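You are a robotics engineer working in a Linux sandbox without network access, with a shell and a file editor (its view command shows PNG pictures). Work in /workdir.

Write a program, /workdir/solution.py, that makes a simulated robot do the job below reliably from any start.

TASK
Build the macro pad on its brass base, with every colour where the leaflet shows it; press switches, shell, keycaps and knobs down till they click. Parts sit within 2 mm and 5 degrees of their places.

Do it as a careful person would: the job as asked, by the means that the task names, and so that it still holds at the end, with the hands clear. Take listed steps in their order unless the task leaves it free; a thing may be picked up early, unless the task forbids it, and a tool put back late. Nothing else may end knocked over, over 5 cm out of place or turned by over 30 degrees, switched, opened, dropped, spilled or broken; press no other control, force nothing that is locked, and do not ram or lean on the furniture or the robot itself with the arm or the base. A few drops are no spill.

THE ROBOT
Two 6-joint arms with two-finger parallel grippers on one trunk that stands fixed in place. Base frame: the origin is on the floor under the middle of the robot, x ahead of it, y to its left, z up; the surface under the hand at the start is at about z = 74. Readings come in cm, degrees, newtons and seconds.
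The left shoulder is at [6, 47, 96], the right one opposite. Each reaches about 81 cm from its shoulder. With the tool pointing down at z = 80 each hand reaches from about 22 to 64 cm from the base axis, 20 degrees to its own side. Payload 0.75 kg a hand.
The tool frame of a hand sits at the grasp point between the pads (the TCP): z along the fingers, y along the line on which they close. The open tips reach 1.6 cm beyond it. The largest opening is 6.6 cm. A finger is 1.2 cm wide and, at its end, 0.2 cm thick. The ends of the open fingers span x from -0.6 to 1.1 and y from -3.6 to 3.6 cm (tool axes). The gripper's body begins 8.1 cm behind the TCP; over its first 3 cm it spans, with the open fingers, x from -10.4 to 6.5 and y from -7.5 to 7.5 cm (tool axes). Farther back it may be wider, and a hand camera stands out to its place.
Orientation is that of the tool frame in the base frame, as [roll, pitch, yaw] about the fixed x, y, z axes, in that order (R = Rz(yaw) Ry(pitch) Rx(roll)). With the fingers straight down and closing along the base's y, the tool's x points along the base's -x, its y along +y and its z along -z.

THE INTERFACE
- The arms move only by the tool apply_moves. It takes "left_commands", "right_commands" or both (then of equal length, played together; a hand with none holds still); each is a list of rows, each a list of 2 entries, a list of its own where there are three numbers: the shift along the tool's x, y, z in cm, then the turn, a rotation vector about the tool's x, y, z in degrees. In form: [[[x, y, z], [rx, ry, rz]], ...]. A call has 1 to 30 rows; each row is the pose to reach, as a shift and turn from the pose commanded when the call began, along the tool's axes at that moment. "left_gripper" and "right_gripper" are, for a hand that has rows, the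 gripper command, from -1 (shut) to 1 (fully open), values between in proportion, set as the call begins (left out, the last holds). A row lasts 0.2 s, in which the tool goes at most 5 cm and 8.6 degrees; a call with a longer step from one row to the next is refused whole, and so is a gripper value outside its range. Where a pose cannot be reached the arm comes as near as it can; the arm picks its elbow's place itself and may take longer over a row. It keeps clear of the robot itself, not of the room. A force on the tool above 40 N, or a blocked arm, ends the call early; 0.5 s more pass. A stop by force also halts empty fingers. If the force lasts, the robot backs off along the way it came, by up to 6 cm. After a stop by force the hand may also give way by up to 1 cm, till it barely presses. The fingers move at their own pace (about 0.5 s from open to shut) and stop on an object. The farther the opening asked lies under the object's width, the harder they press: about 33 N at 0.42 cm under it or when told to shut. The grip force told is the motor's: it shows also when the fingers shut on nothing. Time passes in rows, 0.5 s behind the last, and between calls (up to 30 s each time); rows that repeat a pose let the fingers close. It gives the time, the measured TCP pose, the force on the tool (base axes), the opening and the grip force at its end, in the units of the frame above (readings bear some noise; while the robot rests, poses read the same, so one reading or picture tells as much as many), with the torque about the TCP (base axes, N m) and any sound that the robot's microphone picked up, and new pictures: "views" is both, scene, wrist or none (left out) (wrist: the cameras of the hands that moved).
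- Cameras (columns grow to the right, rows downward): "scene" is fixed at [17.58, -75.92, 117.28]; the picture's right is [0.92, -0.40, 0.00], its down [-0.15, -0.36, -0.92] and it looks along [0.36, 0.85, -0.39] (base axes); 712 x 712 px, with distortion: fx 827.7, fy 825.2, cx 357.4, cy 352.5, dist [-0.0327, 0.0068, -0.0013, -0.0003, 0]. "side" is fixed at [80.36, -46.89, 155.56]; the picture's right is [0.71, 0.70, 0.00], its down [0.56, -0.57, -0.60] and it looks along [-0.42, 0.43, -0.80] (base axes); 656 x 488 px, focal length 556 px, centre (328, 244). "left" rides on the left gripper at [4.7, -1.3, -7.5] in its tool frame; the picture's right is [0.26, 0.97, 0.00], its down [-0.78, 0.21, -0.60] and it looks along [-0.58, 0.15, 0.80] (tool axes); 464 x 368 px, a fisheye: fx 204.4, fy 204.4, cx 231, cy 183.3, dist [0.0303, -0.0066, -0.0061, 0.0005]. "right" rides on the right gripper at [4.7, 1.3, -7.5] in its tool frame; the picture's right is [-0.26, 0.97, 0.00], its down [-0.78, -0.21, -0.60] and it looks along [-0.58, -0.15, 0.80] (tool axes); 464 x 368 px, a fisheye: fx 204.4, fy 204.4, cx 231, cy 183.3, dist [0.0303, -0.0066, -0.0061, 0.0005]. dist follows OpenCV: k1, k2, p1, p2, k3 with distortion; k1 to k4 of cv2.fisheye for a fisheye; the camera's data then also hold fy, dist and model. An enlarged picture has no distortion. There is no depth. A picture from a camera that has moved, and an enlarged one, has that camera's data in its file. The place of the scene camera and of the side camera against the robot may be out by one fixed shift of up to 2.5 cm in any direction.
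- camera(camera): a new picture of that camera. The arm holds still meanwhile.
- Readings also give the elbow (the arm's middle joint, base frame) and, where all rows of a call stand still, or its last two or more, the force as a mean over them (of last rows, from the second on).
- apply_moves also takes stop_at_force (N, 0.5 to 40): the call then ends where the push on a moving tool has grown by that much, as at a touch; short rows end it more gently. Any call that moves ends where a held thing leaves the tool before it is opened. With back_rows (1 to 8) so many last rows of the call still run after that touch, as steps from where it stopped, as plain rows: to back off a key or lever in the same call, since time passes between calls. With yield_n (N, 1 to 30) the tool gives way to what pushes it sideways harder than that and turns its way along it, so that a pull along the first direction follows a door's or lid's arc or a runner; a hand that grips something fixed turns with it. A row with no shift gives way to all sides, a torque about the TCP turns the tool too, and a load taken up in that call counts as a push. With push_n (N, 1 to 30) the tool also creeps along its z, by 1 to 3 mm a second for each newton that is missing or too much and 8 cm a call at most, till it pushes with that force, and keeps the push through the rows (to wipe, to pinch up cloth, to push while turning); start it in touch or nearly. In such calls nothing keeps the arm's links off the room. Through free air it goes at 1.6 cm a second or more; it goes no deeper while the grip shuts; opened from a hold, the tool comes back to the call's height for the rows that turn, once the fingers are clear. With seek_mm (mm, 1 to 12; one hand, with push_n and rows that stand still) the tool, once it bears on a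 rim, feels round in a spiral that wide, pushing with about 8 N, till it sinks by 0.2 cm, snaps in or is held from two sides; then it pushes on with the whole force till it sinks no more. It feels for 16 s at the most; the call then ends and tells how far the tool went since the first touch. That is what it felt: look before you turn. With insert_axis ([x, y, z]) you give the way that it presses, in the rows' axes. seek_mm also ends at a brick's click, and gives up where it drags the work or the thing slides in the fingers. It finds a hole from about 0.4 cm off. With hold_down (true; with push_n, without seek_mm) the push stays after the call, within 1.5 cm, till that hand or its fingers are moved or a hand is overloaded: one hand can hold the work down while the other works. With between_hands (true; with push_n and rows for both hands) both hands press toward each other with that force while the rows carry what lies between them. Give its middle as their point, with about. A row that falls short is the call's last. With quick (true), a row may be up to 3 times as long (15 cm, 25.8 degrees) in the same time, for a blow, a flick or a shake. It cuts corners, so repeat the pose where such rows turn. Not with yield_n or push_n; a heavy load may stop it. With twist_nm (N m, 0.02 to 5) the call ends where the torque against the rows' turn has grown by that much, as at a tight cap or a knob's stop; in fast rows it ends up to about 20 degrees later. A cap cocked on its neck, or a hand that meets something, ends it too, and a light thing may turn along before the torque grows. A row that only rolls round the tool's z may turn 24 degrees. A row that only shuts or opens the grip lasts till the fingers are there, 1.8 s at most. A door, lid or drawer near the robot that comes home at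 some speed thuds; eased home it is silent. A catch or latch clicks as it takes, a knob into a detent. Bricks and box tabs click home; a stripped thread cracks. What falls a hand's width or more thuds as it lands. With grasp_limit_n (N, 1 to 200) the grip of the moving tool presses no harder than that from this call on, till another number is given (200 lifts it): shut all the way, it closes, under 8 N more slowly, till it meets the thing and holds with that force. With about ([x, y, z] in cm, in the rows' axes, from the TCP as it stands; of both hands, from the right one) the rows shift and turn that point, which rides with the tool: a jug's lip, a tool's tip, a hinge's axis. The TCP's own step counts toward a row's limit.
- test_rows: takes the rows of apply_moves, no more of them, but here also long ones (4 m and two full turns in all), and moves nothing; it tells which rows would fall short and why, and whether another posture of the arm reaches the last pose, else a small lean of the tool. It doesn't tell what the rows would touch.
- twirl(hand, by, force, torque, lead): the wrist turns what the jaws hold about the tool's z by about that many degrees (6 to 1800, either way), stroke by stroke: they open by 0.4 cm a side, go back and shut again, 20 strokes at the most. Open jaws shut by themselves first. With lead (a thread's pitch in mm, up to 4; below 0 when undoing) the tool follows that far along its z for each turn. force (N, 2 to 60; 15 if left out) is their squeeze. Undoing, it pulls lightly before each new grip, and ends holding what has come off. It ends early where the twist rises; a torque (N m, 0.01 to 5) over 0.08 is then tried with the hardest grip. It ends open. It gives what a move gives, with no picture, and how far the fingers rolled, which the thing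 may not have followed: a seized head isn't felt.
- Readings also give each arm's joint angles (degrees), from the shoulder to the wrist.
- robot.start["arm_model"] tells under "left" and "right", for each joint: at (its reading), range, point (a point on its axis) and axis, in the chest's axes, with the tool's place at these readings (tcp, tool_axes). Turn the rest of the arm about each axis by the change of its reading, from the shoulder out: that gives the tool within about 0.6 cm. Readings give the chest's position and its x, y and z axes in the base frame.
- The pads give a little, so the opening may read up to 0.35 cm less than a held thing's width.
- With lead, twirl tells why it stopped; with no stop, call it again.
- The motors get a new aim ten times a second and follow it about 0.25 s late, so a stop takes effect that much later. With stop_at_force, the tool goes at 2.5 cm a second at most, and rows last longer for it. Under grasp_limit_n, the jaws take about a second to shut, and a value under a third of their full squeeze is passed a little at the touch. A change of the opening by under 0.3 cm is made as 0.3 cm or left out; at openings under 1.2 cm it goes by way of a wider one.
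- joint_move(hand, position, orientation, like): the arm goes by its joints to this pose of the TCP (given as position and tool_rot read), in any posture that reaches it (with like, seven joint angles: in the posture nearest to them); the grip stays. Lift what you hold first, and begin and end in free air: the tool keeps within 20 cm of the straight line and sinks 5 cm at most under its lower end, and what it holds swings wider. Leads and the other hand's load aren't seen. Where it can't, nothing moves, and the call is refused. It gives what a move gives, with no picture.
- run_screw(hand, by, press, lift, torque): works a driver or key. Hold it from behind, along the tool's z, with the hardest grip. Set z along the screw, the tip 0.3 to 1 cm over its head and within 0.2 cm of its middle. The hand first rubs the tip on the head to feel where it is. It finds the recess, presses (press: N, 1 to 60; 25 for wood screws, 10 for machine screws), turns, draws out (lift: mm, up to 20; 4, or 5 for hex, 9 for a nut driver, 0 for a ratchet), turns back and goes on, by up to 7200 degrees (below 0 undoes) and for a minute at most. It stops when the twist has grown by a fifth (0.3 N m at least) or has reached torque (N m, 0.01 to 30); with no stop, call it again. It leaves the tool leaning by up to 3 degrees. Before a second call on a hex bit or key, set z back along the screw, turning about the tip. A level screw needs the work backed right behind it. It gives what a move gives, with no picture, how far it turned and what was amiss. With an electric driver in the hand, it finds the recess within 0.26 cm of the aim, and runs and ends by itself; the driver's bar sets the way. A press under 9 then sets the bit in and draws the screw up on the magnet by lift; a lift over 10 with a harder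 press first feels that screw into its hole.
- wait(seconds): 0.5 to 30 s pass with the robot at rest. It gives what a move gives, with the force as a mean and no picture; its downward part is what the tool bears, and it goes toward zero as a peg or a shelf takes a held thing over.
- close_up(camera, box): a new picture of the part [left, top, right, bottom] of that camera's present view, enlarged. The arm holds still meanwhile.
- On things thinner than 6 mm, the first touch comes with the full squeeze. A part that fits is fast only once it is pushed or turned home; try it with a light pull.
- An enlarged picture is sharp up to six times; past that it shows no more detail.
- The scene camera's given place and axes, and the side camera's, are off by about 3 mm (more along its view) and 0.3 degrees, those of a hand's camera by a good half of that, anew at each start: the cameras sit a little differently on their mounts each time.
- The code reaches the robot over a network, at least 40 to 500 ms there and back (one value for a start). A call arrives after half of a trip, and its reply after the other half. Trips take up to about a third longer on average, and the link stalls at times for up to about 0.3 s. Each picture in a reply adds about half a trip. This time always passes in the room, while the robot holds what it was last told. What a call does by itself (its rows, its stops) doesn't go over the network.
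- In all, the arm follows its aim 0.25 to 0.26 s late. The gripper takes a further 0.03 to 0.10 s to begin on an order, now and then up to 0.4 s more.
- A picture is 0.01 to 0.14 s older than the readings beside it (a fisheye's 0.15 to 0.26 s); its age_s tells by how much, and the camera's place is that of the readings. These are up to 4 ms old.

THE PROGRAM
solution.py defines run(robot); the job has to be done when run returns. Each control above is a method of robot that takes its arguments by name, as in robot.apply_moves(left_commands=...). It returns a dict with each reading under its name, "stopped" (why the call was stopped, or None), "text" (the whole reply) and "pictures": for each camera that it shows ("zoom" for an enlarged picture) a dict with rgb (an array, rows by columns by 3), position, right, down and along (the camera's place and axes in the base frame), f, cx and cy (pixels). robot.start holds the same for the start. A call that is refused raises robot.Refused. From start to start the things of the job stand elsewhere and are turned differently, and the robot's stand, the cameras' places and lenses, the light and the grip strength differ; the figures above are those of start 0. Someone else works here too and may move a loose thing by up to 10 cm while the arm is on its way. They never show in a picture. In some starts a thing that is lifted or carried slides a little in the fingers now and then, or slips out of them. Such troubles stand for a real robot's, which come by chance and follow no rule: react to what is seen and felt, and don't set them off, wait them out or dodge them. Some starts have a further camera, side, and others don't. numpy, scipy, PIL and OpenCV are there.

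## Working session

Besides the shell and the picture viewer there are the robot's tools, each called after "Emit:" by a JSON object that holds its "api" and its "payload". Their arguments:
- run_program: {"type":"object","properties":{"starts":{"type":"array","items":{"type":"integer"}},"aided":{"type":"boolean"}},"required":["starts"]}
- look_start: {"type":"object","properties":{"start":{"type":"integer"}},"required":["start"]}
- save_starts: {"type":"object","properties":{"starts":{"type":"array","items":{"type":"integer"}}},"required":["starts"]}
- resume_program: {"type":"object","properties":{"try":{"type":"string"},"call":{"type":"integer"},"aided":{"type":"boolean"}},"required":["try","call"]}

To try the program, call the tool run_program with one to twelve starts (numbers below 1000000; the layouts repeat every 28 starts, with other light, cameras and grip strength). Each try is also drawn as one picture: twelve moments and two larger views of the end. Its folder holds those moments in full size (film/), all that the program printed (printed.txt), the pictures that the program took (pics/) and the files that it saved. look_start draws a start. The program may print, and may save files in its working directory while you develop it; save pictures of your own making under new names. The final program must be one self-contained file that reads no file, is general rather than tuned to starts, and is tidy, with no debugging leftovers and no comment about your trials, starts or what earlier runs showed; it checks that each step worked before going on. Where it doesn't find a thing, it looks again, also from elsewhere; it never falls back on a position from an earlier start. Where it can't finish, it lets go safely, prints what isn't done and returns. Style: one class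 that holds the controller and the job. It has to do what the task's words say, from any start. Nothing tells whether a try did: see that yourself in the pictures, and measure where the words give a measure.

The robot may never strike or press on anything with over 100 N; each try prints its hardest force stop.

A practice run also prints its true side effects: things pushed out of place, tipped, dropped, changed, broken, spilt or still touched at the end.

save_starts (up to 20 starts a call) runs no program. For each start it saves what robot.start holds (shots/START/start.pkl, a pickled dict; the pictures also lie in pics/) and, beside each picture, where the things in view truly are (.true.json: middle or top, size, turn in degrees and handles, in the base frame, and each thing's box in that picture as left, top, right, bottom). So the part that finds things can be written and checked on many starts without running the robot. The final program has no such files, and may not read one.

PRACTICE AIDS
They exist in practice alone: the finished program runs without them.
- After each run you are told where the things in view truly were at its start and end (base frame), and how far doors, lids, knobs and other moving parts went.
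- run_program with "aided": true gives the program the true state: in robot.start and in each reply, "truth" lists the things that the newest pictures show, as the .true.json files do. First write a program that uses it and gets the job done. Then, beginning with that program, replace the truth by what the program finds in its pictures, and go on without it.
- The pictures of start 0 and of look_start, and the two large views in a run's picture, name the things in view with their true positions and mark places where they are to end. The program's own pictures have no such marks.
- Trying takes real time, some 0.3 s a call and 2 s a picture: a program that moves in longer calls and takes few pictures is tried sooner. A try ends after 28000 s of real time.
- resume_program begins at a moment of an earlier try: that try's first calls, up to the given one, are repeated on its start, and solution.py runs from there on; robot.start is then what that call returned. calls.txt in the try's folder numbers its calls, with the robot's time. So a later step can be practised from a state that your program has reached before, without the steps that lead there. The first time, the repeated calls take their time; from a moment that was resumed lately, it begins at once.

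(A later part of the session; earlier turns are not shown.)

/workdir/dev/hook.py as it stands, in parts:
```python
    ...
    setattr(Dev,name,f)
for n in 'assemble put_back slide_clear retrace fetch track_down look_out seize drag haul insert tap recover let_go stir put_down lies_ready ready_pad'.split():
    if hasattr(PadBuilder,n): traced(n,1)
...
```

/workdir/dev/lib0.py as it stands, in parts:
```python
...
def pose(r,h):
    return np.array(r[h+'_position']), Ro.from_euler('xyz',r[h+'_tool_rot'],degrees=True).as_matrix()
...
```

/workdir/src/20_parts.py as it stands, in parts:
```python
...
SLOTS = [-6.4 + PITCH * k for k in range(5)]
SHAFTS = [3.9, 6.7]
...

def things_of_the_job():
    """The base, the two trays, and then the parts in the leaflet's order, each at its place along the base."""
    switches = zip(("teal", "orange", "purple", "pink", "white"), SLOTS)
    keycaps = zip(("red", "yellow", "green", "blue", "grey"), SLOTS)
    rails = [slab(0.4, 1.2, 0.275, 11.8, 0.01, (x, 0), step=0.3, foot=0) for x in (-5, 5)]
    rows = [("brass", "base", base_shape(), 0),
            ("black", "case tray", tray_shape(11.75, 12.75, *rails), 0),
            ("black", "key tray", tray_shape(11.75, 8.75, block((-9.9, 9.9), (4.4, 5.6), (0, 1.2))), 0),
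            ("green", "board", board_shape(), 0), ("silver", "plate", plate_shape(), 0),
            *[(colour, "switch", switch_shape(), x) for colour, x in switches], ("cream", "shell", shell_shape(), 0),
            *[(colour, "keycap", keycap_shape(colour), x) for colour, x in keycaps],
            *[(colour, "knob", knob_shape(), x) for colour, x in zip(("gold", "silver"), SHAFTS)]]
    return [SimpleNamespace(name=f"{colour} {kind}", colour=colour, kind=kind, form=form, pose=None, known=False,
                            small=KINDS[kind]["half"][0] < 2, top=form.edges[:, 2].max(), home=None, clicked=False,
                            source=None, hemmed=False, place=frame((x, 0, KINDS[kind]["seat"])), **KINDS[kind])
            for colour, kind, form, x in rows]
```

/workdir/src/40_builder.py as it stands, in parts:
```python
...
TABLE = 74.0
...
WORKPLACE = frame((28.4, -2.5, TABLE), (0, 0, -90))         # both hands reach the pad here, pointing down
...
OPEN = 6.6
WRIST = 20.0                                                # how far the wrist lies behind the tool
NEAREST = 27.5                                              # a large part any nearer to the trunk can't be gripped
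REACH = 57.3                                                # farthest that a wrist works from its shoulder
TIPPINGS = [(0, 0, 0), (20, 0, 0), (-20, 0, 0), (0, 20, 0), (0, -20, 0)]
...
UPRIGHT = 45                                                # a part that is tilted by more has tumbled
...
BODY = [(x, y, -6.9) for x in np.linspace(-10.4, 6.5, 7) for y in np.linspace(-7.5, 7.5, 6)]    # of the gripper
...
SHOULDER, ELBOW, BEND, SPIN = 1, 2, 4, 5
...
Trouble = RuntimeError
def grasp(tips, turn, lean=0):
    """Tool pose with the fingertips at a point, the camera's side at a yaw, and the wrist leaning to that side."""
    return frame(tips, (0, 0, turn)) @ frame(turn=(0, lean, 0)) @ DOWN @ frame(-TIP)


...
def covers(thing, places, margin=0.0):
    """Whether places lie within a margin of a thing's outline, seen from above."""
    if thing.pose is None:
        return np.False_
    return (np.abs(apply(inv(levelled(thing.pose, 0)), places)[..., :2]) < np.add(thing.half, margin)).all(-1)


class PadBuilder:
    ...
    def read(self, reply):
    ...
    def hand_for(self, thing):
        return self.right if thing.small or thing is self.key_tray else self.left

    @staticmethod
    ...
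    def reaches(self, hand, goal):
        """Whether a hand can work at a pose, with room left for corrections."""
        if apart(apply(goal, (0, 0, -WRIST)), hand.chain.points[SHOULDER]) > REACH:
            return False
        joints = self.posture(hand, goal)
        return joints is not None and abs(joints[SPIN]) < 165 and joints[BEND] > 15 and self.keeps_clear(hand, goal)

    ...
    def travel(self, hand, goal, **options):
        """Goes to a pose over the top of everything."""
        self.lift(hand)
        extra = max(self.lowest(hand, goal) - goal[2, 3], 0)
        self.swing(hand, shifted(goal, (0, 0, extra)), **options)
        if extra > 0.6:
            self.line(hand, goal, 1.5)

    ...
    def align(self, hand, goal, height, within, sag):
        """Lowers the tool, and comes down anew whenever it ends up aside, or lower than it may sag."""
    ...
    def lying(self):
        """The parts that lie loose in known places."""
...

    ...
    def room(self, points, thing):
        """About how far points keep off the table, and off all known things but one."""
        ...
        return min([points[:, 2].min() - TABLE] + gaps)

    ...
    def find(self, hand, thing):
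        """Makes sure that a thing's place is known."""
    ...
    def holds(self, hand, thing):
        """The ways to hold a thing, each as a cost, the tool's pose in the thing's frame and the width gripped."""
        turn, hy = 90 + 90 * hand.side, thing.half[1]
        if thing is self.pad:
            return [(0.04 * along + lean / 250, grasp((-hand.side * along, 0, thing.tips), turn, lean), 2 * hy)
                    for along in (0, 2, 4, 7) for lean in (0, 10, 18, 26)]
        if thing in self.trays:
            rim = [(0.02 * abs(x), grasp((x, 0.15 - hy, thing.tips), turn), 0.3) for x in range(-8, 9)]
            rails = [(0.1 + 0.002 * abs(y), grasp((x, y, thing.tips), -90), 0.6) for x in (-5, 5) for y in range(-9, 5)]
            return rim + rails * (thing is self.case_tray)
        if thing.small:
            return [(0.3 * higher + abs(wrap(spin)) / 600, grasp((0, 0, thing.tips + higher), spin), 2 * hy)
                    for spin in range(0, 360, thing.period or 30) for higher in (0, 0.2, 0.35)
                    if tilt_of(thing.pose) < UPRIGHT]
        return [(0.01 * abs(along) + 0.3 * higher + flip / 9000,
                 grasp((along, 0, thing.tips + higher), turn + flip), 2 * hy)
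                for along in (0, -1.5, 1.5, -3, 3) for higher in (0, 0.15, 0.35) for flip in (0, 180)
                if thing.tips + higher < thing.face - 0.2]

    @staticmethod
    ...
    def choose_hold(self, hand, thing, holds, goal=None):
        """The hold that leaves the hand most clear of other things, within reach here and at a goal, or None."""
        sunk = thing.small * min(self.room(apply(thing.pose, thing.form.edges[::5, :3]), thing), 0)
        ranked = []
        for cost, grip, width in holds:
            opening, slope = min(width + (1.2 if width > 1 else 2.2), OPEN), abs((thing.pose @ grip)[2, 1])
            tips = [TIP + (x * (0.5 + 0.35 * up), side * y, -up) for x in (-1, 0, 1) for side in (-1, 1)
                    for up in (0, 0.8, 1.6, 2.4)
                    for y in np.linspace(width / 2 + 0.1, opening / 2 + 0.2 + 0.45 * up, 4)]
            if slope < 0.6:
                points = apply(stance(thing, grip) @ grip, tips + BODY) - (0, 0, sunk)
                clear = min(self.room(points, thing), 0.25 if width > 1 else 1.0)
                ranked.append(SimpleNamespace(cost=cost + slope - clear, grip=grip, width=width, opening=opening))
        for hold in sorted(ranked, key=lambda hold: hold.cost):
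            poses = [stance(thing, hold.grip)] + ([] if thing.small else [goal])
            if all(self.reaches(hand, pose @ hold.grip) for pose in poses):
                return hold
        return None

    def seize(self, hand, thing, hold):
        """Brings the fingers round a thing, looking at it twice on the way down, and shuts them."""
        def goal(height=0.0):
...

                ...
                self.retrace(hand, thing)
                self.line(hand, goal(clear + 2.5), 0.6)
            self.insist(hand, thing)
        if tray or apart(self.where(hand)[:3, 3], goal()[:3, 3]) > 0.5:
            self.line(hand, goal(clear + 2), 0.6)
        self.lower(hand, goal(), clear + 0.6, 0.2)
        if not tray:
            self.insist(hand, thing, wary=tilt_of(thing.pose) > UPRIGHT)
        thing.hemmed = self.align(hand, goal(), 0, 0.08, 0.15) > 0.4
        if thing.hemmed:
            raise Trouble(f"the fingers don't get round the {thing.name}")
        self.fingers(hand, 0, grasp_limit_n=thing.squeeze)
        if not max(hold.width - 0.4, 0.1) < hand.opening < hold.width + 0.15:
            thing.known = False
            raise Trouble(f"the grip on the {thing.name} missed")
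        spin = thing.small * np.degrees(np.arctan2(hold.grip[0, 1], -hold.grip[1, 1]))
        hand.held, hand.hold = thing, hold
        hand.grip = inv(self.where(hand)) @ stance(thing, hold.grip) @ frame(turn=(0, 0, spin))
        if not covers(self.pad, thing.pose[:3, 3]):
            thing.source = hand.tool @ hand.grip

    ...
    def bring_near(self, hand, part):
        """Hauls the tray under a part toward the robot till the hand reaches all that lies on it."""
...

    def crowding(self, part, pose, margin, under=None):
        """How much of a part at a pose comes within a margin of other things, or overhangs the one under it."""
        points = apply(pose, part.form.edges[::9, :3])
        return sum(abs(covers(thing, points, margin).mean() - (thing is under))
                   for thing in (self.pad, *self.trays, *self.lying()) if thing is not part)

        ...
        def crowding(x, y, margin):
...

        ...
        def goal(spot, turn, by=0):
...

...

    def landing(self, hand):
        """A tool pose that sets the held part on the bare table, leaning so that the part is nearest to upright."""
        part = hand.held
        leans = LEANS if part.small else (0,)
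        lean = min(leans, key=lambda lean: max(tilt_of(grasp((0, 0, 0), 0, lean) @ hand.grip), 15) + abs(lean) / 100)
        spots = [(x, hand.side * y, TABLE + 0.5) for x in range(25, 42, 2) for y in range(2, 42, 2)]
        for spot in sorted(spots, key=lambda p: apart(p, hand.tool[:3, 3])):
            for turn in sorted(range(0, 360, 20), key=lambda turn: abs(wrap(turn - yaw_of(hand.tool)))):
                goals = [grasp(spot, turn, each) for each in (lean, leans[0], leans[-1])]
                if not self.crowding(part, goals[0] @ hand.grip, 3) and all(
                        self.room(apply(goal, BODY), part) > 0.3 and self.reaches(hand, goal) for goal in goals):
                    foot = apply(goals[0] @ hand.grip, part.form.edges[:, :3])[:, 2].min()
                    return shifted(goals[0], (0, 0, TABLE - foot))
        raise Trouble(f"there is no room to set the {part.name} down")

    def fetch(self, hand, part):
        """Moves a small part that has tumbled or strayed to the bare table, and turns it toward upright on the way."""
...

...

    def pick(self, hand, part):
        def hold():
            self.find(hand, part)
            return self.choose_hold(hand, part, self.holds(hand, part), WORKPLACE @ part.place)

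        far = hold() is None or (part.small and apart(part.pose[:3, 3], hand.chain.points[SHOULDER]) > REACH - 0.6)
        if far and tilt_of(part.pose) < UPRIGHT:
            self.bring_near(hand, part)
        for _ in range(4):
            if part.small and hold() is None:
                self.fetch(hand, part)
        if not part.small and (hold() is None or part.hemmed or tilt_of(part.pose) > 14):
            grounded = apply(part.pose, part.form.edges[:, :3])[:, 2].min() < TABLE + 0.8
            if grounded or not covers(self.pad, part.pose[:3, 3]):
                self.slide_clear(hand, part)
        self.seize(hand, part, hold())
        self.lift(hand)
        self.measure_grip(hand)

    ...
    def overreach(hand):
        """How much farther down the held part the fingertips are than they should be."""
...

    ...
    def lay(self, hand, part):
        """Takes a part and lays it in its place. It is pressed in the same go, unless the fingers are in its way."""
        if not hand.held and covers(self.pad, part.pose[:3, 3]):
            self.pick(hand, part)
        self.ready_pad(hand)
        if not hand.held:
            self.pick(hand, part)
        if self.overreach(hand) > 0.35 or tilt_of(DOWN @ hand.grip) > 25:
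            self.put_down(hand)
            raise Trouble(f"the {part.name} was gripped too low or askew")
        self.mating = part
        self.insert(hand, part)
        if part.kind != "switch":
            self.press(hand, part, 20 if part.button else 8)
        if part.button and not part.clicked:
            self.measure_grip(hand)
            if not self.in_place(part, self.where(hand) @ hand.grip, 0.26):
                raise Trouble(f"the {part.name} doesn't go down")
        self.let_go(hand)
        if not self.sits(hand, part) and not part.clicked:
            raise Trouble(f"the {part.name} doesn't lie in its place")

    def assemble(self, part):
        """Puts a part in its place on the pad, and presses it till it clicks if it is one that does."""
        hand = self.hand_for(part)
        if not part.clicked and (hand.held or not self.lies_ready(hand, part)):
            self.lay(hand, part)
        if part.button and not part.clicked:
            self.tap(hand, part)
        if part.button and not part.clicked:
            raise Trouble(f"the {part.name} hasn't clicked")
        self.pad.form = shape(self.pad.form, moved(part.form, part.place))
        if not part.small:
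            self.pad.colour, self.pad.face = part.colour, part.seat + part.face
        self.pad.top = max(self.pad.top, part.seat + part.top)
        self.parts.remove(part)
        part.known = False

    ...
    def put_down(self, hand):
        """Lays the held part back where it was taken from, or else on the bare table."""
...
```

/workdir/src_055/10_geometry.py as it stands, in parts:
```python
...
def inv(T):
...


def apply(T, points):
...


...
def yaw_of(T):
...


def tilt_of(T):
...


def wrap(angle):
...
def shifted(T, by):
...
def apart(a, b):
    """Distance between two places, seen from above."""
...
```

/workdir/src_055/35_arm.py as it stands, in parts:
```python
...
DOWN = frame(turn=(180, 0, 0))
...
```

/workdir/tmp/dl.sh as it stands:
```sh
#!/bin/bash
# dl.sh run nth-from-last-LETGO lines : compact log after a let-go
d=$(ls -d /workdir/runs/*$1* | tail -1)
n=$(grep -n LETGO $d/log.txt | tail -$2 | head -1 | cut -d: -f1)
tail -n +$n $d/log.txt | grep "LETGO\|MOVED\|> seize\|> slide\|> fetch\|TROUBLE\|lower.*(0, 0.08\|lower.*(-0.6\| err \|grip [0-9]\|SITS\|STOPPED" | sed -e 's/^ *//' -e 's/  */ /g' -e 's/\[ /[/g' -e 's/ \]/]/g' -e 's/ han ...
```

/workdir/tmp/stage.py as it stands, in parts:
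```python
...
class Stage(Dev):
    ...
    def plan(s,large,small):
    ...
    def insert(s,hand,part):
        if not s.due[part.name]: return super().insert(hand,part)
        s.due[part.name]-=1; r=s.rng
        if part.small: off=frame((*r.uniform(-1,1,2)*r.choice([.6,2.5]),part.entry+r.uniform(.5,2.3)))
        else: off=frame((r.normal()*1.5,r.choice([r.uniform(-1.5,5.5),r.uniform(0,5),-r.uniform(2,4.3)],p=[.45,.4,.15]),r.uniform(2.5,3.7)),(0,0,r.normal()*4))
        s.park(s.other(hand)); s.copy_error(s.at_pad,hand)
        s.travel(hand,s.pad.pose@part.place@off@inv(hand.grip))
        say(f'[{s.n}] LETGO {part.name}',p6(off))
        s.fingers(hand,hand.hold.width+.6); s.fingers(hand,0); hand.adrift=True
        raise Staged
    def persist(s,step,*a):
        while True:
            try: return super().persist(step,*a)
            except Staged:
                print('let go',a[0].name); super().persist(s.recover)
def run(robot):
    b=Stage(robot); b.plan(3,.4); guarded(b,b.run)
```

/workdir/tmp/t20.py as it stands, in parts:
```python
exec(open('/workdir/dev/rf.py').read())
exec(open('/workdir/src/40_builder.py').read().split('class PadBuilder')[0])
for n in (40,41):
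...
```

View /workdir/tmp/a.png

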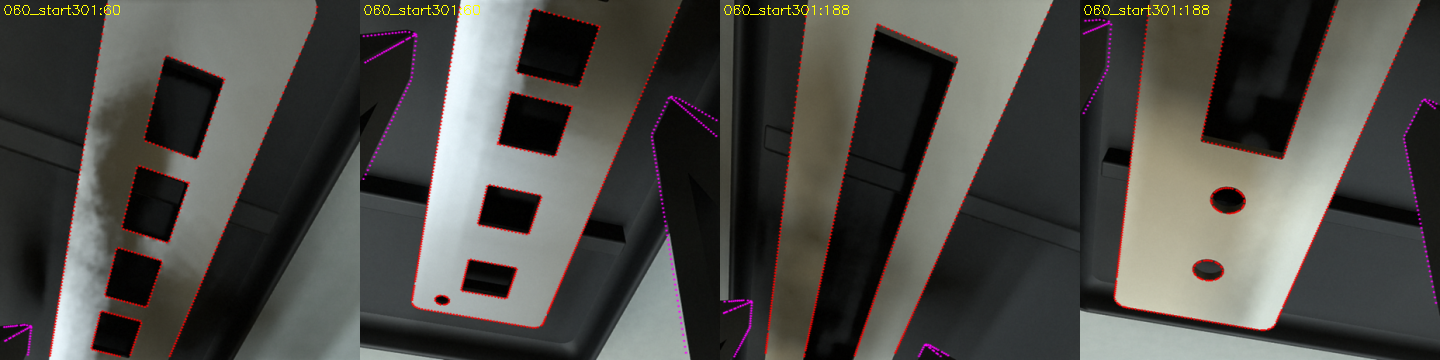

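```bash
cd /workdir && python3 - <<'E'
p='src/40_builder.py'; s=open(p).read()
def rep(a,b):
    global s
    assert s.count(a)==1,(s.count(a),a)
    s=s.replace(a,b)
a=s.index("    def crowding(self"); b=s.index("    def landing(self")
s=s[:a]+s[b:]
a=s.index("        for spot in sorted(spots, key=lambda p: apart(p, hand.tool"); b=s.index("        raise Trouble(f\"there is no room")
s=s[:a]+'''        for spot in sorted(spots, key=lambda p: apart(p, hand.tool[:3, 3])):
            for turn in sorted(range(0, 360, 20), key=lambda turn: abs(wrap(turn - yaw_of(hand.tool)))):
                goals = [grasp(spot, turn, each) for each in (lean, leans[0], leans[-1])]
                points = apply(goals[0] @ hand.grip, part.form.edges[:, :3])
                free = not any(covers(thing, points, 3).any() for thing in (self.pad, *self.trays, *self.lying()))
                if free and all(self.room(apply(T, BODY), part) > 0.3 and self.reaches(hand, T) for T in goals):
                    return shifted(goals[0], (0, 0, TABLE - points[:, 2].min()))
'''+s[b:]
a=s.index("        if not part.small and (hold() is None or part.hemmed"); b=s.index("        self.seize(hand, part, hold())")
s=s[:a]+s[b:]
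rep("""NEAREST = 27.5                                              # a large part any nearer to the trunk can't be gripped
""","")
rep("""        thing.hemmed = self.align(hand, goal(), 0, 0.08, 0.15) > 0.4
        if thing.hemmed:
            raise""","""        thing.snags.append((hold.width, goal()[:3, 1]))
        if self.align(hand, goal(), 0, 0.08, 0.15) > 0.4:
            raise""")
rep("""        spin = thing.small * np.degrees(np.arctan2(hold.grip[0, 1], -hold.grip[1, 1]))
""","""        thing.snags.pop()
        spin = thing.small * np.degrees(np.arctan2(hold.grip[0, 1], -hold.grip[1, 1]))
""")
rep("""        if not covers(self.pad, thing.pose[:3, 3]):
            thing.source""","""        if any(covers(tray, thing.pose[:3, 3]) for tray in self.trays):
            thing.source""")
rep("""        return [(0.01 * abs(along) + 0.3 * higher + flip / 9000,
                 grasp((along, 0, thing.tips + higher), turn + flip), 2 * hy)
                for along in (0, -1.5, 1.5, -3, 3) for higher in (0, 0.15, 0.35) for flip in (0, 180)
                if thing.tips + higher < thing.face - 0.2]
""","""        across = [(0.01 * abs(along) + 0.3 * higher, (along, 0, thing.tips + higher), 2 * hy)
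                  for along in (0, -1.5, 1.5, -3, 3) for higher in (0, 0.15, 0.35)
                  if thing.tips + higher < thing.face - 0.2]
        ribs = [(0.35, tips, width) for tips, width in RIBS[thing.kind]]
        return [(cost + flip / 9000, grasp(tips, turn + flip), width)
                for cost, tips, width in across + ribs for flip in (0, 180)]
""")
rep('''        """The hold that leaves the hand most clear of other things, within reach here and at a goal, or None."""
''','''        """The hold that leaves the hand most clear of other things, within reach here and at a goal, or None.

        Holds like one that has failed on this thing come last.
        """
''')
rep("""            opening, slope = min(width + (1.2 if width > 1 else 2.2), OPEN), abs((thing.pose @ grip)[2, 1])
""","""            opening, closing = min(width + (1.2 if width > 1 else 2.2), OPEN), (thing.pose @ grip)[:3, 1]
            cost += abs(closing[2]) + sum(0.45 for size, way in thing.snags if size == width and abs(way @ closing) > 0.9)
""")
rep("            if slope < 0.6:","            if abs(closing[2]) < 0.6:")
rep("cost=cost + slope - clear,","cost=cost - clear,")
rep("""        return self.right if thing.small or thing is self.key_tray else self.left
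""","""        return thing.hand or (self.right if thing.small or thing is self.key_tray else self.left)
""")
rep("""    def pick(self, hand, part):
        def hold():
            self.find(hand, part)
            return self.choose_hold(hand, part, self.holds(hand, part), WORKPLACE @ part.place)

        far = hold() is None or (part.small and apart(part.pose[:3, 3], hand.chain.points[SHOULDER]) > REACH - 0.6)
        if far and tilt_of(part.pose) < UPRIGHT:
            self.bring_near(hand, part)
        for _ in range(4):
            if part.small and hold() is None:
                self.fetch(hand, part)
        self.seize(hand, part, hold())
""","""    def best_hold(self, hand, part):
        self.find(hand, part)
        return self.choose_hold(hand, part, self.holds(hand, part), WORKPLACE @ part.place)

    def assign(self, part):
        \"\"\"Gives a large part to the hand that has the better hold on it.\"\"\"
        holds = [(self.best_hold(hand, part), hand) for hand in self.hands]
        part.hand = min(holds, key=lambda pair: pair[0].cost if pair[0] else np.inf)[1]
        return part.hand

    def pick(self, hand, part):
        hold = self.best_hold(hand, part)
        far = hold is None or (part.small and apart(part.pose[:3, 3], hand.chain.points[SHOULDER]) > REACH - 0.6)
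        if far and tilt_of(part.pose) < UPRIGHT:
            self.bring_near(hand, part)
        for _ in range(4):
            if part.small and self.best_hold(hand, part) is None:
                self.fetch(hand, part)
        self.seize(hand, part, self.best_hold(hand, part))
""")
rep("""        if self.overreach(hand) > 0.35 or tilt_of(DOWN @ hand.grip) > 25:
""","""        if part.kind == "shell" and hand.hold.width < part.half[1]:
            part.source = None
            self.put_down(hand)
            self.pick(hand, part)
        if self.overreach(hand) > 0.35 or tilt_of(DOWN @ hand.grip) > 25:
""")
rep("""            self.lay(hand, part)
        if part.button and not part.clicked:
            self.tap""","""            hand = hand if hand.held or part.small else self.assign(part)
            self.lay(hand, part)
        if part.button and not part.clicked:
            self.tap""")
open(p,'w').write(s)
p='src/20_parts.py'; s=open(p).read()
rep("""source=None, hemmed=False, place""","""hand=None, source=None, snags=[], place""")
rep("""

def things_of_the_job""","""
# Where else the fingertips can hold a large part that has no room beside it, and the width that they grip there:
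# the board by an encoder, the plate and the shell between an opening and their side.
RIBS = {"board": [((SHAFTS[0], 0, 0.35), 1.16)],
        "plate": [((SLOTS[3], side * 1.405, 0.1), 1.39) for side in (-1, 1)],
        "shell": [((0, side * 1.81, 0.9), 1.58) for side in (-1, 1)]}


def things_of_the_job""")
open(p,'w').write(s)
p='dev/hook.py'; s=open(p).read()
rep("slide_clear retrace","retrace")
open(p,'w').write(s)
p='tmp/stage.py'; s=open(p).read()
rep("r.choice([r.uniform(-1.5,5.5),r.uniform(0,5),-r.uniform(2,4.3)],p=[.45,.4,.15])","r.uniform(-.5,5.5)")
rep("b.plan(3,.4)","b.plan(2,.5)")
rep("s.travel(hand,s.pad.pose@part.place@off@inv(hand.grip))","""goal=s.pad.pose@part.place@off@inv(hand.grip)
        if not s.reaches(hand,goal): return super().insert(hand,part)
        s.travel(hand,goal)""")
rep("print('let go',a[0].name); ","")
open(p,'w').write(s)
E
awk 'length>120' src/*.py; ./build.sh dev/hook.py tmp/stage.py
```

```text
            cost += abs(closing[2]) + sum(0.45 for size, way in thing.snags if size == width and abs(way @ closing) > 0.9)
```

```bash
cd /workdir && python3 - <<'E'
p='src/40_builder.py'; s=open(p).read()
def rep(a,b):
    global s
    assert s.count(a)==1,(s.count(a),a)
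    s=s.replace(a,b)
rep("""            cost += abs(closing[2]) + sum(0.45 for size, way in thing.snags if size == width and abs(way @ closing) > 0.9)
""","""            cost += sum(0.45 for size, way in thing.snags if size == width and abs(way @ closing) > 0.9)
""")
rep("ranked.append(SimpleNamespace(cost=cost - clear, grip=grip, width=width, opening=opening))","cost += abs(closing[2]) - clear\n                ranked.append(SimpleNamespace(cost=cost, grip=grip, width=width, opening=opening))")
rep("thing.snags.pop()","thing.snags.clear()")
rep("""            part.source = None
            self.put_down(hand)
            self.pick(hand, part)
""","""            part.source = None
            self.put_down(hand)
            raise Trouble("the shell had to be moved clear first")
""")
open(p,'w').write(s)
E
awk 'length>120' src/*.py; ./build.sh dev/hook.py tmp/stage.py
```

```text
(no output)
```

Emit:
{"api": "run_program", "payload": {"starts": [307,308,309,310,311,312], "aided": true}}

```text
start 307: the program ran to its end; ended at 1548 s after 936 calls; force stops 0; side effects: none; picture: runs/063_start307/film.png
truly, at the start (base frame, cm): green pad board middle [60.0, 31.5, 76.4], turned -90.0 degrees; silver pad plate middle [68.1, 31.5, 75.4], turned -90.0 degrees; cream pad shell middle [47.9, 31.0, 76.2], turned 123.0 degrees; teal pad switch middle [61.6, -26.0, 75.8], turned -89.0 degrees; orange pad switch middle [61.3, -13.4, 75.8], turned -89.0 degrees; purple pad switch middle [61.7, -30.2, 75.8], turned -89.0 degrees; pink pad switch middle [61.4, -17.6, 75.8], turned -89.0 degrees; white pad switch middle [61.5, -21.8, 75.8], turned -89.0 degrees; red pad keycap middle [56.4, -17.5, 75.0], turned -89.0 degrees; yellow pad keycap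 middle [56.7, -30.7, 75.0], turned -89.0 degrees; green pad keycap middle [56.5, -21.9, 75.0], turned -89.0 degrees; blue pad keycap middle [56.3, -13.1, 75.0], turned -89.0 degrees; grey pad keycap middle [56.6, -26.3, 75.0], turned -89.0 degrees; gold pad knob middle [51.6, -25.5, 75.1], turned -89.0 degrees; silver pad knob middle [51.4, -18.5, 75.1], turned -89.0 degrees; brass pad base middle [54.0, 5.0, 75.1], turned -90.0 degrees
truly, at the end (base frame, cm): green pad board middle [53.6, 4.7, 76.7], turned -90.0 degrees; silver pad plate middle [53.6, 4.7, 76.0], turned -90.0 degrees; cream pad shell middle [47.9, 31.3, 76.2], turned 122.0 degrees; teal pad switch middle [53.6, 11.1, 76.3], turned -90.0 degrees; orange pad switch middle [57.0, -1.2, 74.8], turned 0.0 degrees; purple pad switch middle [60.9, -30.4, 75.8], turned -90.0 degrees; pink pad switch middle [60.8, -17.9, 75.8], turned -93.0 degrees; white pad switch middle [60.9, -22.1, 75.8], turned -90.0 degrees; red pad keycap middle [55.9, -17.7, 75.0], turned -91.0 degrees; yellow pad keycap middle [56.0, -30.8, 75.0], turned -90.0 degrees; green pad keycap middle [56.1, -22.1, 75.0], turned -90.0 degrees; blue pad keycap middle [56.2, -13.3, 75.0], turned -90.0 degrees; grey pad keycap middle [56.1, -26.4, 75.0], turned -90.0 degrees; gold pad knob middle [51.0, -25.5, 75.1], turned -90.0 degrees; silver pad knob middle [51.1, -18.5, 75.1], turned -91.0 degrees; black key parts tray middle [55.9, -22.0, 74.7], turned -90.0 degrees
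Try 1: the fingers don't get round the green board.
Try 2: the fingers don't get round the green board.
Try 1: the orange switch doesn't go down.
Try 2: the orange switch doesn't go down.
Try 3: the orange switch doesn't sit in the fingers as it should.
Try 4: the orange switch doesn't sit in the fingers as it should.
Try 5: the orange switch doesn't sit in the fingers as it should.
Try 6: the orange switch doesn't sit in the fingers as it should.
Try 7: the orange switch doesn't sit in the fingers as it should.
Try 8: the orange switch doesn't sit in the fingers as it should.
Not done: fitting the orange switch, fitting the purple switch, fitting the pink switch, fitting the white switch, fitting the cream shell, fitting the red keycap, fitting the yellow keycap, fitting the green keycap, fitting the blue keycap, fitting the grey keycap, fitting the gold knob, fitting the silver knob.

start 308: the program ran to its end; ended at 1732 s after 1321 calls; force stops 0; side effects: none; picture: runs/063_start308/film.png
truly, at the start (base frame, cm): green pad board middle [55.0, 26.5, 76.4], turned -90.0 degrees; silver pad plate middle [63.1, 26.5, 75.4], turned -90.0 degrees; cream pad shell middle [43.0, 28.6, 76.2], turned 95.0 degrees; teal pad switch middle [55.8, -31.2, 75.8], turned -90.0 degrees; orange pad switch middle [55.8, -18.6, 75.8], turned -90.0 degrees; purple pad switch middle [55.8, -35.4, 75.8], turned -90.0 degrees; pink pad switch middle [55.8, -22.8, 75.8], turned -90.0 degrees; white pad switch middle [55.8, -27.0, 75.8], turned -90.0 degrees; red pad keycap middle [50.8, -22.6, 75.0], turned -90.0 degrees; yellow pad keycap middle [50.8, -35.8, 75.0], turned -90.0 degrees; green pad keycap middle [50.8, -27.0, 75.0], turned -90.0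 degrees; blue pad keycap middle [50.8, -18.2, 75.0], turned -90.0 degrees; grey pad keycap middle [50.8, -31.4, 75.0], turned -90.0 degrees; gold pad knob middle [45.8, -30.5, 75.1], turned -90.0 degrees; silver pad knob middle [45.8, -23.5, 75.1], turned -90.0 degrees; black key parts tray middle [50.8, -27.0, 74.7], turned -90.0 degrees
truly, at the end (base frame, cm): green pad board middle [36.0, -19.1, 75.2], turned -78.0 degrees; silver pad plate middle [36.0, -19.2, 74.5], turned -78.0 degrees; cream pad shell middle [48.7, -0.5, 74.8], turned 82.0 degrees; teal pad switch middle [34.7, -12.9, 74.9], turned -77.0 degrees; orange pad switch middle [54.7, -16.4, 75.8], turned -84.0 degrees; purple pad switch middle [56.1, -33.1, 75.8], turned -90.0 degrees; pink pad switch middle [55.0, -20.5, 75.8], turned -84.0 degrees; white pad switch middle [55.4, -24.7, 75.8], turned -85.0 degrees; red pad keycap middle [49.8, -20.8, 75.0], turned -85.0 degrees; yellow pad keycap middle [50.9, -34.0, 75.0], turned -85.0 degrees; green pad keycap middle [50.1, -25.2, 75.0], turned -85.0 degrees; blue pad keycap middle [49.3, -16.4, 75.0], turned -84.0 degrees; grey pad keycap middle [50.5, -29.6, 75.0], turned -85.0 degrees; gold pad knob middle [45.6, -29.1, 75.1], turned -85.0 degrees; silver pad knob middle [44.9, -22.2, 75.1], turned -85.0 degrees; brass pad base middle [29.6, -11.9, 75.1], turned -80.0 degrees
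Try 1: the orange switch doesn't lie in its place.
Try 2: the orange switch doesn't lie in its place.
Try 3: the brass base isn't where it was.
Try 4: the brass base is nowhere to be seen.
Try 5: the brass base isn't where it was.
Try 6: the brass base isn't where it was.
Try 7: the brass base isn't where it was.
Try 8: the brass base is nowhere to be seen.
Try 1: the fingers don't get round the black case tray.
Try 1: the black key tray isn't where it was.
Not done: fitting the orange switch, fitting the purple switch, fitting the pink switch, fitting the white switch, fitting the cream shell, fitting the red keycap, fitting the yellow keycap, fitting the green keycap, fitting the blue keycap, fitting the grey keycap, fitting the gold knob, fitting the silver knob.

start 309: the program ran to its end; ended at 3301 s after 1475 calls; force stops 0; side effects: none; picture: runs/063_start309/film.png
truly, at the start (base frame, cm): green pad board middle [56.6, 17.2, 76.5], turned -91.0 degrees; silver pad plate middle [63.1, 26.5, 75.4], turned -90.0 degrees; cream pad shell middle [43.3, 26.4, 76.1], turned 10.0 degrees; teal pad switch middle [56.5, -30.7, 75.8], turned -90.0 degrees; orange pad switch middle [56.5, -18.1, 75.8], turned -90.0 degrees; purple pad switch middle [56.5, -34.9, 75.8], turned -90.0 degrees; pink pad switch middle [56.5, -22.3, 75.8], turned -90.0 degrees; white pad switch middle [56.5, -26.5, 75.8], turned -90.0 degrees; red pad keycap middle [51.5, -22.1, 75.0], turned -90.0 degrees; yellow pad keycap middle [51.5, -35.3, 75.0], turned -90.0 degrees; green pad keycap middle [51.5, -26.5, 75.0], turned -90.0 degrees; blue pad keycap middle [51.5, -17.7, 75.0], turned -90.0 degrees; grey pad keycap middle [51.5, -30.9, 75.0], turned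 -90.0 degrees; gold pad knob middle [46.5, -30.0, 75.1], turned -90.0 degrees; silver pad knob middle [46.5, -23.0, 75.1], turned -90.0 degrees; brass pad base middle [49.0, 0.0, 75.1], turned -90.0 degrees
truly, at the end (base frame, cm): green pad board middle [49.1, -0.2, 76.7], turned -91.0 degrees; silver pad plate middle [49.1, -0.2, 76.0], turned -91.0 degrees; cream pad shell middle [51.9, 0.6, 76.3], turned -88.0 degrees; teal pad switch middle [49.2, 6.2, 76.3], turned -91.0 degrees; orange pad switch middle [49.2, 4.3, 76.3], turned -91.0 degrees; purple pad switch middle [49.2, 2.4, 76.3], turned -91.0 degrees; pink pad switch middle [49.1, 0.5, 76.3], turned -92.0 degrees; white pad switch middle [49.1, -1.4, 76.3], turned 179.0 degrees; red pad keycap middle [50.7, -22.9, 75.0], turned -88.0 degrees; yellow pad keycap middle [51.2, -36.1, 75.0], turned -88.0 degrees; green pad keycap middle [50.8, -27.3, 75.0], turned -88.0 degrees; blue pad keycap middle [50.5, -18.5, 75.0], turned -88.0 degrees; grey pad keycap middle [51.0, -31.7, 75.0], turned -88.0 degrees; gold pad knob middle [46.1, -31.0, 75.1], turned -88.0 degrees; silver pad knob middle [45.9, -24.0, 75.1], turned -88.0 degrees; black key parts tray middle [50.9, -27.3, 74.7], turned -88.0 degrees
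Try 1: the orange switch doesn't slide into its place.
Try 1: the white switch is nowhere to be seen.
Try 1: the cream shell is out of reach.
Try 2: the cream shell is out of reach.
Try 3: the cream shell is out of reach.
Try 4: the cream shell is out of reach.
Try 5: the cream shell is out of reach.
Try 6: the cream shell is out of reach.
Try 7: the cream shell is out of reach.
Try 8: the cream shell is out of reach.
Try 1: the fingers don't get round the brass base.
Not done: fitting the cream shell, fitting the red keycap, fitting the yellow keycap, fitting the green keycap, fitting the blue keycap, fitting the grey keycap, fitting the gold knob, fitting the silver knob.

start 310: the program ran to its end; ended at 3353 s after 1331 calls; force stops 0; side effects: none; picture: runs/063_start310/film.png
truly, at the start (base frame, cm): green pad board middle [56.0, 26.2, 76.5], turned -86.0 degrees; silver pad plate middle [63.1, 36.5, 75.4], turned -90.0 degrees; cream pad shell middle [42.5, 36.9, 76.2], turned -66.0 degrees; teal pad switch middle [55.4, -21.0, 75.8], turned -94.0 degrees; orange pad switch middle [56.3, -8.5, 75.8], turned -94.0 degrees; purple pad switch middle [55.1, -25.2, 75.8], turned -94.0 degrees; pink pad switch middle [56.0, -12.6, 75.8], turned -94.0 degrees; white pad switch middle [55.7, -16.8, 75.8], turned -94.0 degrees; red pad keycap middle [51.0, -12.1, 75.0], turned -94.0 degrees; yellow pad keycap middle [50.1, -25.3, 75.0], turned -94.0 degrees; green pad keycap middle [50.7, -16.5, 75.0], turned -94.0 degrees; blue pad keycap middle [51.3, -7.7, 75.0], turned -94.0 degrees; grey pad keycap middle [50.4, -20.9, 75.0], turned -94.0 degrees; gold pad knob middle [45.5, -19.6, 75.1], turned -94.0 degrees; silver pad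 knob middle [46.0, -12.6, 75.1], turned -94.0 degrees; brass pad base middle [49.0, 10.0, 75.1], turned -90.0 degrees
truly, at the end (base frame, cm): green pad board middle [48.8, 9.7, 76.7], turned -92.0 degrees; silver pad plate middle [48.9, 9.7, 76.0], turned -92.0 degrees; cream pad shell middle [42.5, 36.9, 76.2], turned -66.0 degrees; teal pad switch middle [49.1, 16.1, 76.3], turned -92.0 degrees; orange pad switch middle [49.0, 12.3, 76.7], turned -100.0 degrees; purple pad switch middle [55.3, -24.8, 75.8], turned -96.0 degrees; pink pad switch middle [56.6, -12.3, 75.8], turned -96.0 degrees; white pad switch middle [56.2, -16.4, 75.8], turned -96.0 degrees; red pad keycap middle [51.6, -11.5, 75.0], turned -96.0 degrees; yellow pad keycap middle [50.3, -24.7, 75.0], turned -96.0 degrees; green pad keycap middle [51.2, -15.9, 75.0], turned -96.0 degrees; blue pad keycap middle [52.1, -7.2, 75.0], turned -96.0 degrees; grey pad keycap middle [50.7, -20.3, 75.0], turned -96.0 degrees; gold pad knob middle [46.0, -18.9, 75.1], turned -96.0 degrees; silver pad knob middle [46.8, -11.9, 75.1], turned -96.0 degrees; black case parts tray middle [55.0, 36.5, 74.7], turned -90.0 degrees
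Try 1: the fingers don't get round the silver plate.
Try 1: the orange switch is nowhere to be seen.
Try 2: the orange switch is nowhere to be seen.
Try 3: the orange switch is nowhere to be seen.
Try 4: the orange switch is nowhere to be seen.
Try 5: the orange switch is nowhere to be seen.
Try 6: the orange switch is nowhere to be seen.
Try 7: the orange switch is nowhere to be seen.
Try 8: the orange switch is nowhere to be seen.
Not done: fitting the orange switch, fitting the purple switch, fitting the pink switch, fitting the white switch, fitting the cream shell, fitting the red keycap, fitting the yellow keycap, fitting the green keycap, fitting the blue keycap, fitting the grey keycap, fitting the gold knob, fitting the silver knob.

start 311: the program ran to its end; ended at 4061 s after 1824 calls; force stops 0; side effects: mp key yellow is still touched; picture: runs/063_start311/film.png
truly, at the start (base frame, cm): green pad board middle [55.0, 26.5, 76.4], turned -90.0 degrees; silver pad plate middle [63.1, 26.5, 75.4], turned -90.0 degrees; cream pad shell middle [46.9, 26.5, 76.0], turned -90.0 degrees; teal pad switch middle [55.3, -32.2, 75.8], turned -94.0 degrees; orange pad switch middle [56.1, -19.6, 75.8], turned -94.0 degrees; purple pad switch middle [55.0, -36.4, 75.8], turned -94.0 degrees; pink pad switch middle [55.8, -23.8, 75.8], turned -94.0 degrees; white pad switch middle [55.5, -28.0, 75.8], turned -94.0 degrees; red pad keycap middle [50.9, -23.3, 75.0], turned -94.0 degrees; yellow pad keycap middle [49.9, -36.4, 75.0], turned -94.0 degrees; green pad keycap middle [50.6, -27.7, 75.0], turned -94.0 degrees; blue pad keycap middle [51.2, -18.9, 75.0], turned -94.0 degrees; grey pad keycap middle [50.3, -32.1, 75.0],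 turned -94.0 degrees; gold pad knob middle [45.3, -30.8, 75.1], turned -94.0 degrees; silver pad knob middle [45.8, -23.8, 75.1], turned -94.0 degrees; black key parts tray middle [50.6, -27.7, 74.7], turned -94.0 degrees
truly, at the end (base frame, cm): green pad board middle [48.6, -0.3, 76.7], turned -93.0 degrees; silver pad plate middle [48.6, -0.4, 76.0], turned -93.0 degrees; cream pad shell middle [48.6, -0.3, 75.9], turned -93.0 degrees; teal pad switch middle [49.0, 6.0, 76.3], turned -93.0 degrees; orange pad switch middle [48.8, 4.1, 76.3], turned -93.0 degrees; purple pad switch middle [48.7, 2.2, 76.3], turned -93.0 degrees; pink pad switch middle [48.6, 0.3, 76.3], turned -93.0 degrees; white pad switch middle [48.5, -1.6, 76.3], turned -93.0 degrees; red pad keycap middle [49.0, 6.0, 77.3], turned -3.0 degrees; yellow pad keycap middle [9.7, 6.6, 14.9], turned -145.0 degrees; green pad keycap middle [50.5, -27.7, 75.0], turned -94.0 degrees; blue pad keycap middle [51.1, -18.9, 75.0], turned -94.0 degrees; grey pad keycap middle [50.2, -32.1, 75.0], turned -94.0 degrees; gold pad knob middle [45.3, -30.8, 75.1], turned -94.0 degrees; silver pad knob middle [45.8, -23.8, 75.1], turned -94.0 degrees; black key parts tray middle [50.5, -27.7, 74.7], turned -94.0 degrees
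Try 1: the yellow keycap is nowhere to be seen.
Try 2: the yellow keycap is nowhere to be seen.
Try 3: the yellow keycap is nowhere to be seen.
Try 4: the yellow keycap is nowhere to be seen.
Try 5: the yellow keycap is nowhere to be seen.
Try 6: the yellow keycap is nowhere to be seen.
Try 7: the yellow keycap is nowhere to be seen.
Try 8: the yellow keycap is nowhere to be seen.
Not done: fitting the yellow keycap, fitting the green keycap, fitting the blue keycap, fitting the grey keycap, fitting the gold knob, fitting the silver knob.

start 312: the program ran to its end; ended at 2208 s after 1349 calls; force stops 0; side effects: none; picture: runs/063_start312/film.png
truly, at the start (base frame, cm): green pad board middle [55.0, 26.5, 76.4], turned -90.0 degrees; silver pad plate middle [63.1, 26.5, 75.4], turned -90.0 degrees; cream pad shell middle [46.9, 26.5, 76.0], turned -90.0 degrees; teal pad switch middle [56.0, -31.7, 75.8], turned -89.0 degrees; orange pad switch middle [55.8, -19.1, 75.8], turned -89.0 degrees; purple pad switch middle [56.1, -35.9, 75.8], turned -89.0 degrees; pink pad switch middle [55.9, -23.3, 75.8], turned -89.0 degrees; white pad switch middle [55.9, -27.5, 75.8], turned -89.0 degrees; red pad keycap middle [50.9, -23.2, 75.0], turned -89.0 degrees; yellow pad keycap middle [51.1, -36.4, 75.0], turned -89.0 degrees; green pad keycap middle [50.9, -27.6, 75.0], turned -89.0 degrees; blue pad keycap middle [50.8, -18.8, 75.0], turned -89.0 degrees; grey pad keycap middle [51.0, -32.0, 75.0], turned -89.0 degrees; gold pad knob middle [46.0, -31.2, 75.1], turned -89.0 degrees; silver pad knob middle [45.9, -24.2, 75.1], turned -89.0 degrees; black key parts tray middle [50.9, -27.6, 74.7], turned -89.0 degrees
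truly, at the end (base frame, cm): green pad board middle [48.3, -0.1, 76.7], turned -96.0 degrees; silver pad plate middle [48.3, -0.1, 76.0], turned -96.0 degrees; cream pad shell middle [48.3, -0.1, 75.9], turned -96.0 degrees; teal pad switch middle [49.0, 6.3, 76.3], turned -96.0 degrees; orange pad switch middle [48.8, 4.4, 76.3], turned -95.0 degrees; pink pad switch middle [48.4, 0.6, 76.3], turned -96.0 degrees; white pad switch middle [48.2, -1.3, 76.3], turned -96.0 degrees; red pad keycap middle [49.0, 6.3, 77.3], turned -96.0 degrees; yellow pad keycap middle [48.8, 4.4, 77.3], turned 84.0 degrees; green pad keycap middle [48.6, 2.5, 77.3], turned -96.0 degrees; blue pad keycap middle [48.4, 0.6, 77.3], turned -96.0 degrees; grey pad keycap middle [48.2, -1.3, 77.3], turned -96.0 degrees; gold pad knob middle [47.9, -4.0, 77.6], turned -96.0 degrees; silver pad knob middle [47.6, -6.8, 77.6], turned -97.0 degrees; black key parts tray middle [50.5, -27.7, 74.7], turned -89.0 degrees; yellow duster middle [49.3, 50.6, 76.7], its own corners [[51.1, 46.4, 74.5], [60.8, 50.3, 74.5], [53.3, 44.2, 74.5], [38.0, 51.2, 74.1]], 25% lying open
Try 1: the fingers don't get round the silver plate.
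Try 1: the yellow keycap isn't where it was.
The macro pad is built.
```

```bash
cd /workdir
grep -c LETGO runs/063*/log.txt | tr '\n' ' '; echo; echo "--- 307"; tmp/dl.sh 063_start307 1 24; echo "--- 308"; tmp/dl.sh 063_start308 1 36
```

```text
runs/063_start307/log.txt:5 runs/063_start308/log.txt:3 runs/063_start309/log.txt:8 runs/063_start310/log.txt:3 runs/063_start311/log.txt:7 runs/063_start312/log.txt:8 
--- 307
[492] LETGO orange switch [0.05 -0.18 2.87 0. 0. 0.]
[504] > fetch right orange switch
[504] > seize right orange switch hold [-0.29 0. 0.69 0. 56.41 180.] cost -0.08
err [0.7 0.45 0.77 178.97] tilt 76.5/77
[515] lower 4 (0, 0.08) [-0.03 -0.02 -0. -0.36 0.16 0.23] [0.4 -0.6 1.9] 2.8
grip 1.45 [-1. -0.2 0.2]
MOVED 527 orange switch [36.4, -1.6, 75.2] -40.0 -> [37.6, -2.8, 74.8] 140.0 tilt 141 [73.6, 76.0]
[534] > fetch right orange switch
[534] > seize right orange switch hold [-0.06 0. 0.84 -149.25 0. 180.] cost 0.19
err [0.16 0.37 1.85 -180.03] tilt 141.7/141
[546] lower 4 (0, 0.08) [0.02 0.01 0. -0.2 0.15 0.02] [1.6 0.8 0.8] 2.8
grip 1.44 [1.5 0.4 -0.6]
MOVED 560 orange switch [36.4, -2.2, 74.8] 141.0 -> [36.0, -1.9, 74.8] -38.0 tilt 105 [73.8, 75.7]
[567] > fetch right orange switch
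[567] > seize right orange switch hold [-0.1 0. 0.78 0. 74.37 0.] cost -0.01
err [0.64 -0.51 0.74 179.29] tilt 104.7/105
[577] lower 3 (0, 0.08) [0.01 0.02 0.06 -0.04 -0.05 0.08] [-2.7 -5.7 1.2] 2.8
grip 1.45 [-0.5 -0.7 0.1]
[595] > seize right orange switch hold [0. 0. 0.38 0. 0. 0.] cost -0.24
err [0.34 -0.34 0.49 -179.52] tilt 33.5/32
[607] lower 4 (0, 0.08) [0.03 0.05 0.03 0.59 0.01 0.08] [-0.3 -3. 1.6] 2.8
grip 1.42 [1.5 2.3 0.4]
err [0.29 0.02 -0.01 0.41] tilt 0.1/0
[629] !! assemble: the orange switch doesn't go down 
--- 308
[414] LETGO orange switch [-0.47 0.15 2.14 0. 0. 0.]
err [0.88 0.51 0.51 179.72] tilt 21.0/20
SITS False [0.33 1.62 -0.16 -8.] 20
[430] > seize right orange switch hold [0. 0. 0.58 0. 0. 0.] cost -0.18
err [0.53 0.56 0.52 179.93] tilt 21.1/20
[443] lower 3 (0, 0.08) [0.02 -0.02 -0.11 -0.39 0.3 -0.24] [-1.6 -2.6 1.3] 2.76
grip 1.25 [-1.1 -2.1 2.9]
err [2.25 0.28 0.02 -8.09] tilt 0.0/0
MOVED 472 silver plate [29.6, -2.5, 76.3] -85.0 -> [30.1, -2.7, 76.0] -84.0 tilt 27 [74.5, 77.6]
MOVED 472 teal switch [29.2, 3.9, 76.2] -85.0 -> [29.6, 3.7, 76.1] -84.0 tilt 27 [74.9, 77.3]
MOVED 480 green board [30.3, -2.6, 76.8] -84.0 -> [29.7, -2.6, 76.7] -88.0 tilt 1 [75.5, 78.0]
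err [1.12 0.25 0.38 -179.97] tilt 5.2/0
SITS False [0.4 2.02 -0.16 170.] 0
[490] !! assemble: the orange switch doesn't lie in its place 
err [1.09 0.22 0.38 -179.94] tilt 5.3/0
SITS False [0.4 2.02 -0.16 170.] 0
[498] > seize right orange switch hold [0. 0. 0.38 0. 0. 0.] cost -0.14
err [1.09 0.2 0.37 -180.05] tilt 5.1/0
[511] lower 4 (0, 0.08) [-0.01 -0.02 -0.1 -0.82 0.51 -0.04] [-1.7 -4.4 1.4] 2.76
grip 1.44 [-0.6 -0.7 3.4]
err [2.58 0.13 0.02 -9.8] tilt 0.0/0
MOVED 537 green board [30.7, -2.5, 76.6] -84.0 -> [31.3, -2.0, 76.3] -68.0 tilt 20 [74.0, 78.7]
MOVED 537 silver plate [30.4, -2.5, 75.9] -84.0 -> [31.1, -2.1, 75.6] -67.0 tilt 20 [74.1, 77.1]
MOVED 537 teal switch [29.9, 3.9, 76.0] -83.0 -> [28.7, 3.8, 76.4] -67.0 tilt 20 [75.2, 77.6]
MOVED 538 green board [31.3, -2.0, 76.3] -68.0 -> [31.9, -1.8, 76.1] -71.0 tilt 20 [74.0, 78.3]
MOVED 538 silver plate [31.1, -2.1, 75.6] -67.0 -> [31.7, -1.8, 75.4] -71.0 tilt 20 [74.1, 76.7]
MOVED 538 teal switch [28.7, 3.8, 76.4] -67.0 -> [29.7, 4.2, 76.0] -70.0 tilt 20 [74.9, 77.2]
MOVED 538 orange switch [30.1, 2.2, 76.5] 100.0 -> [31.0, 2.5, 76.2] 96.0 tilt 20 [75.1, 77.4]
SITS False [0.1 3.6 -0.56 175.] 20
[541] !! assemble: the orange switch doesn't lie in its place 
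[549] > seize right orange switch hold [0. 0. 0.38 0. 0. -90.] cost 0.41
err [0.94 0.21 0.07 -272.15] tilt 12.7/20
[562] lower 3 (0, 0.08) [0.03 -0.05 0.03 -0.56 0.2 -0.06] [-1.6 -3.5 1.1] 2.81
MOVED 563 teal switch [29.7, 4.2, 76.0] -70.0 -> [30.5, 4.4, 75.7] -76.0 tilt 23 [74.5, 76.8]
grip 1.39 [-1. -2.2 0.6]
[570] !! insert: the brass base isn't where it was 
```

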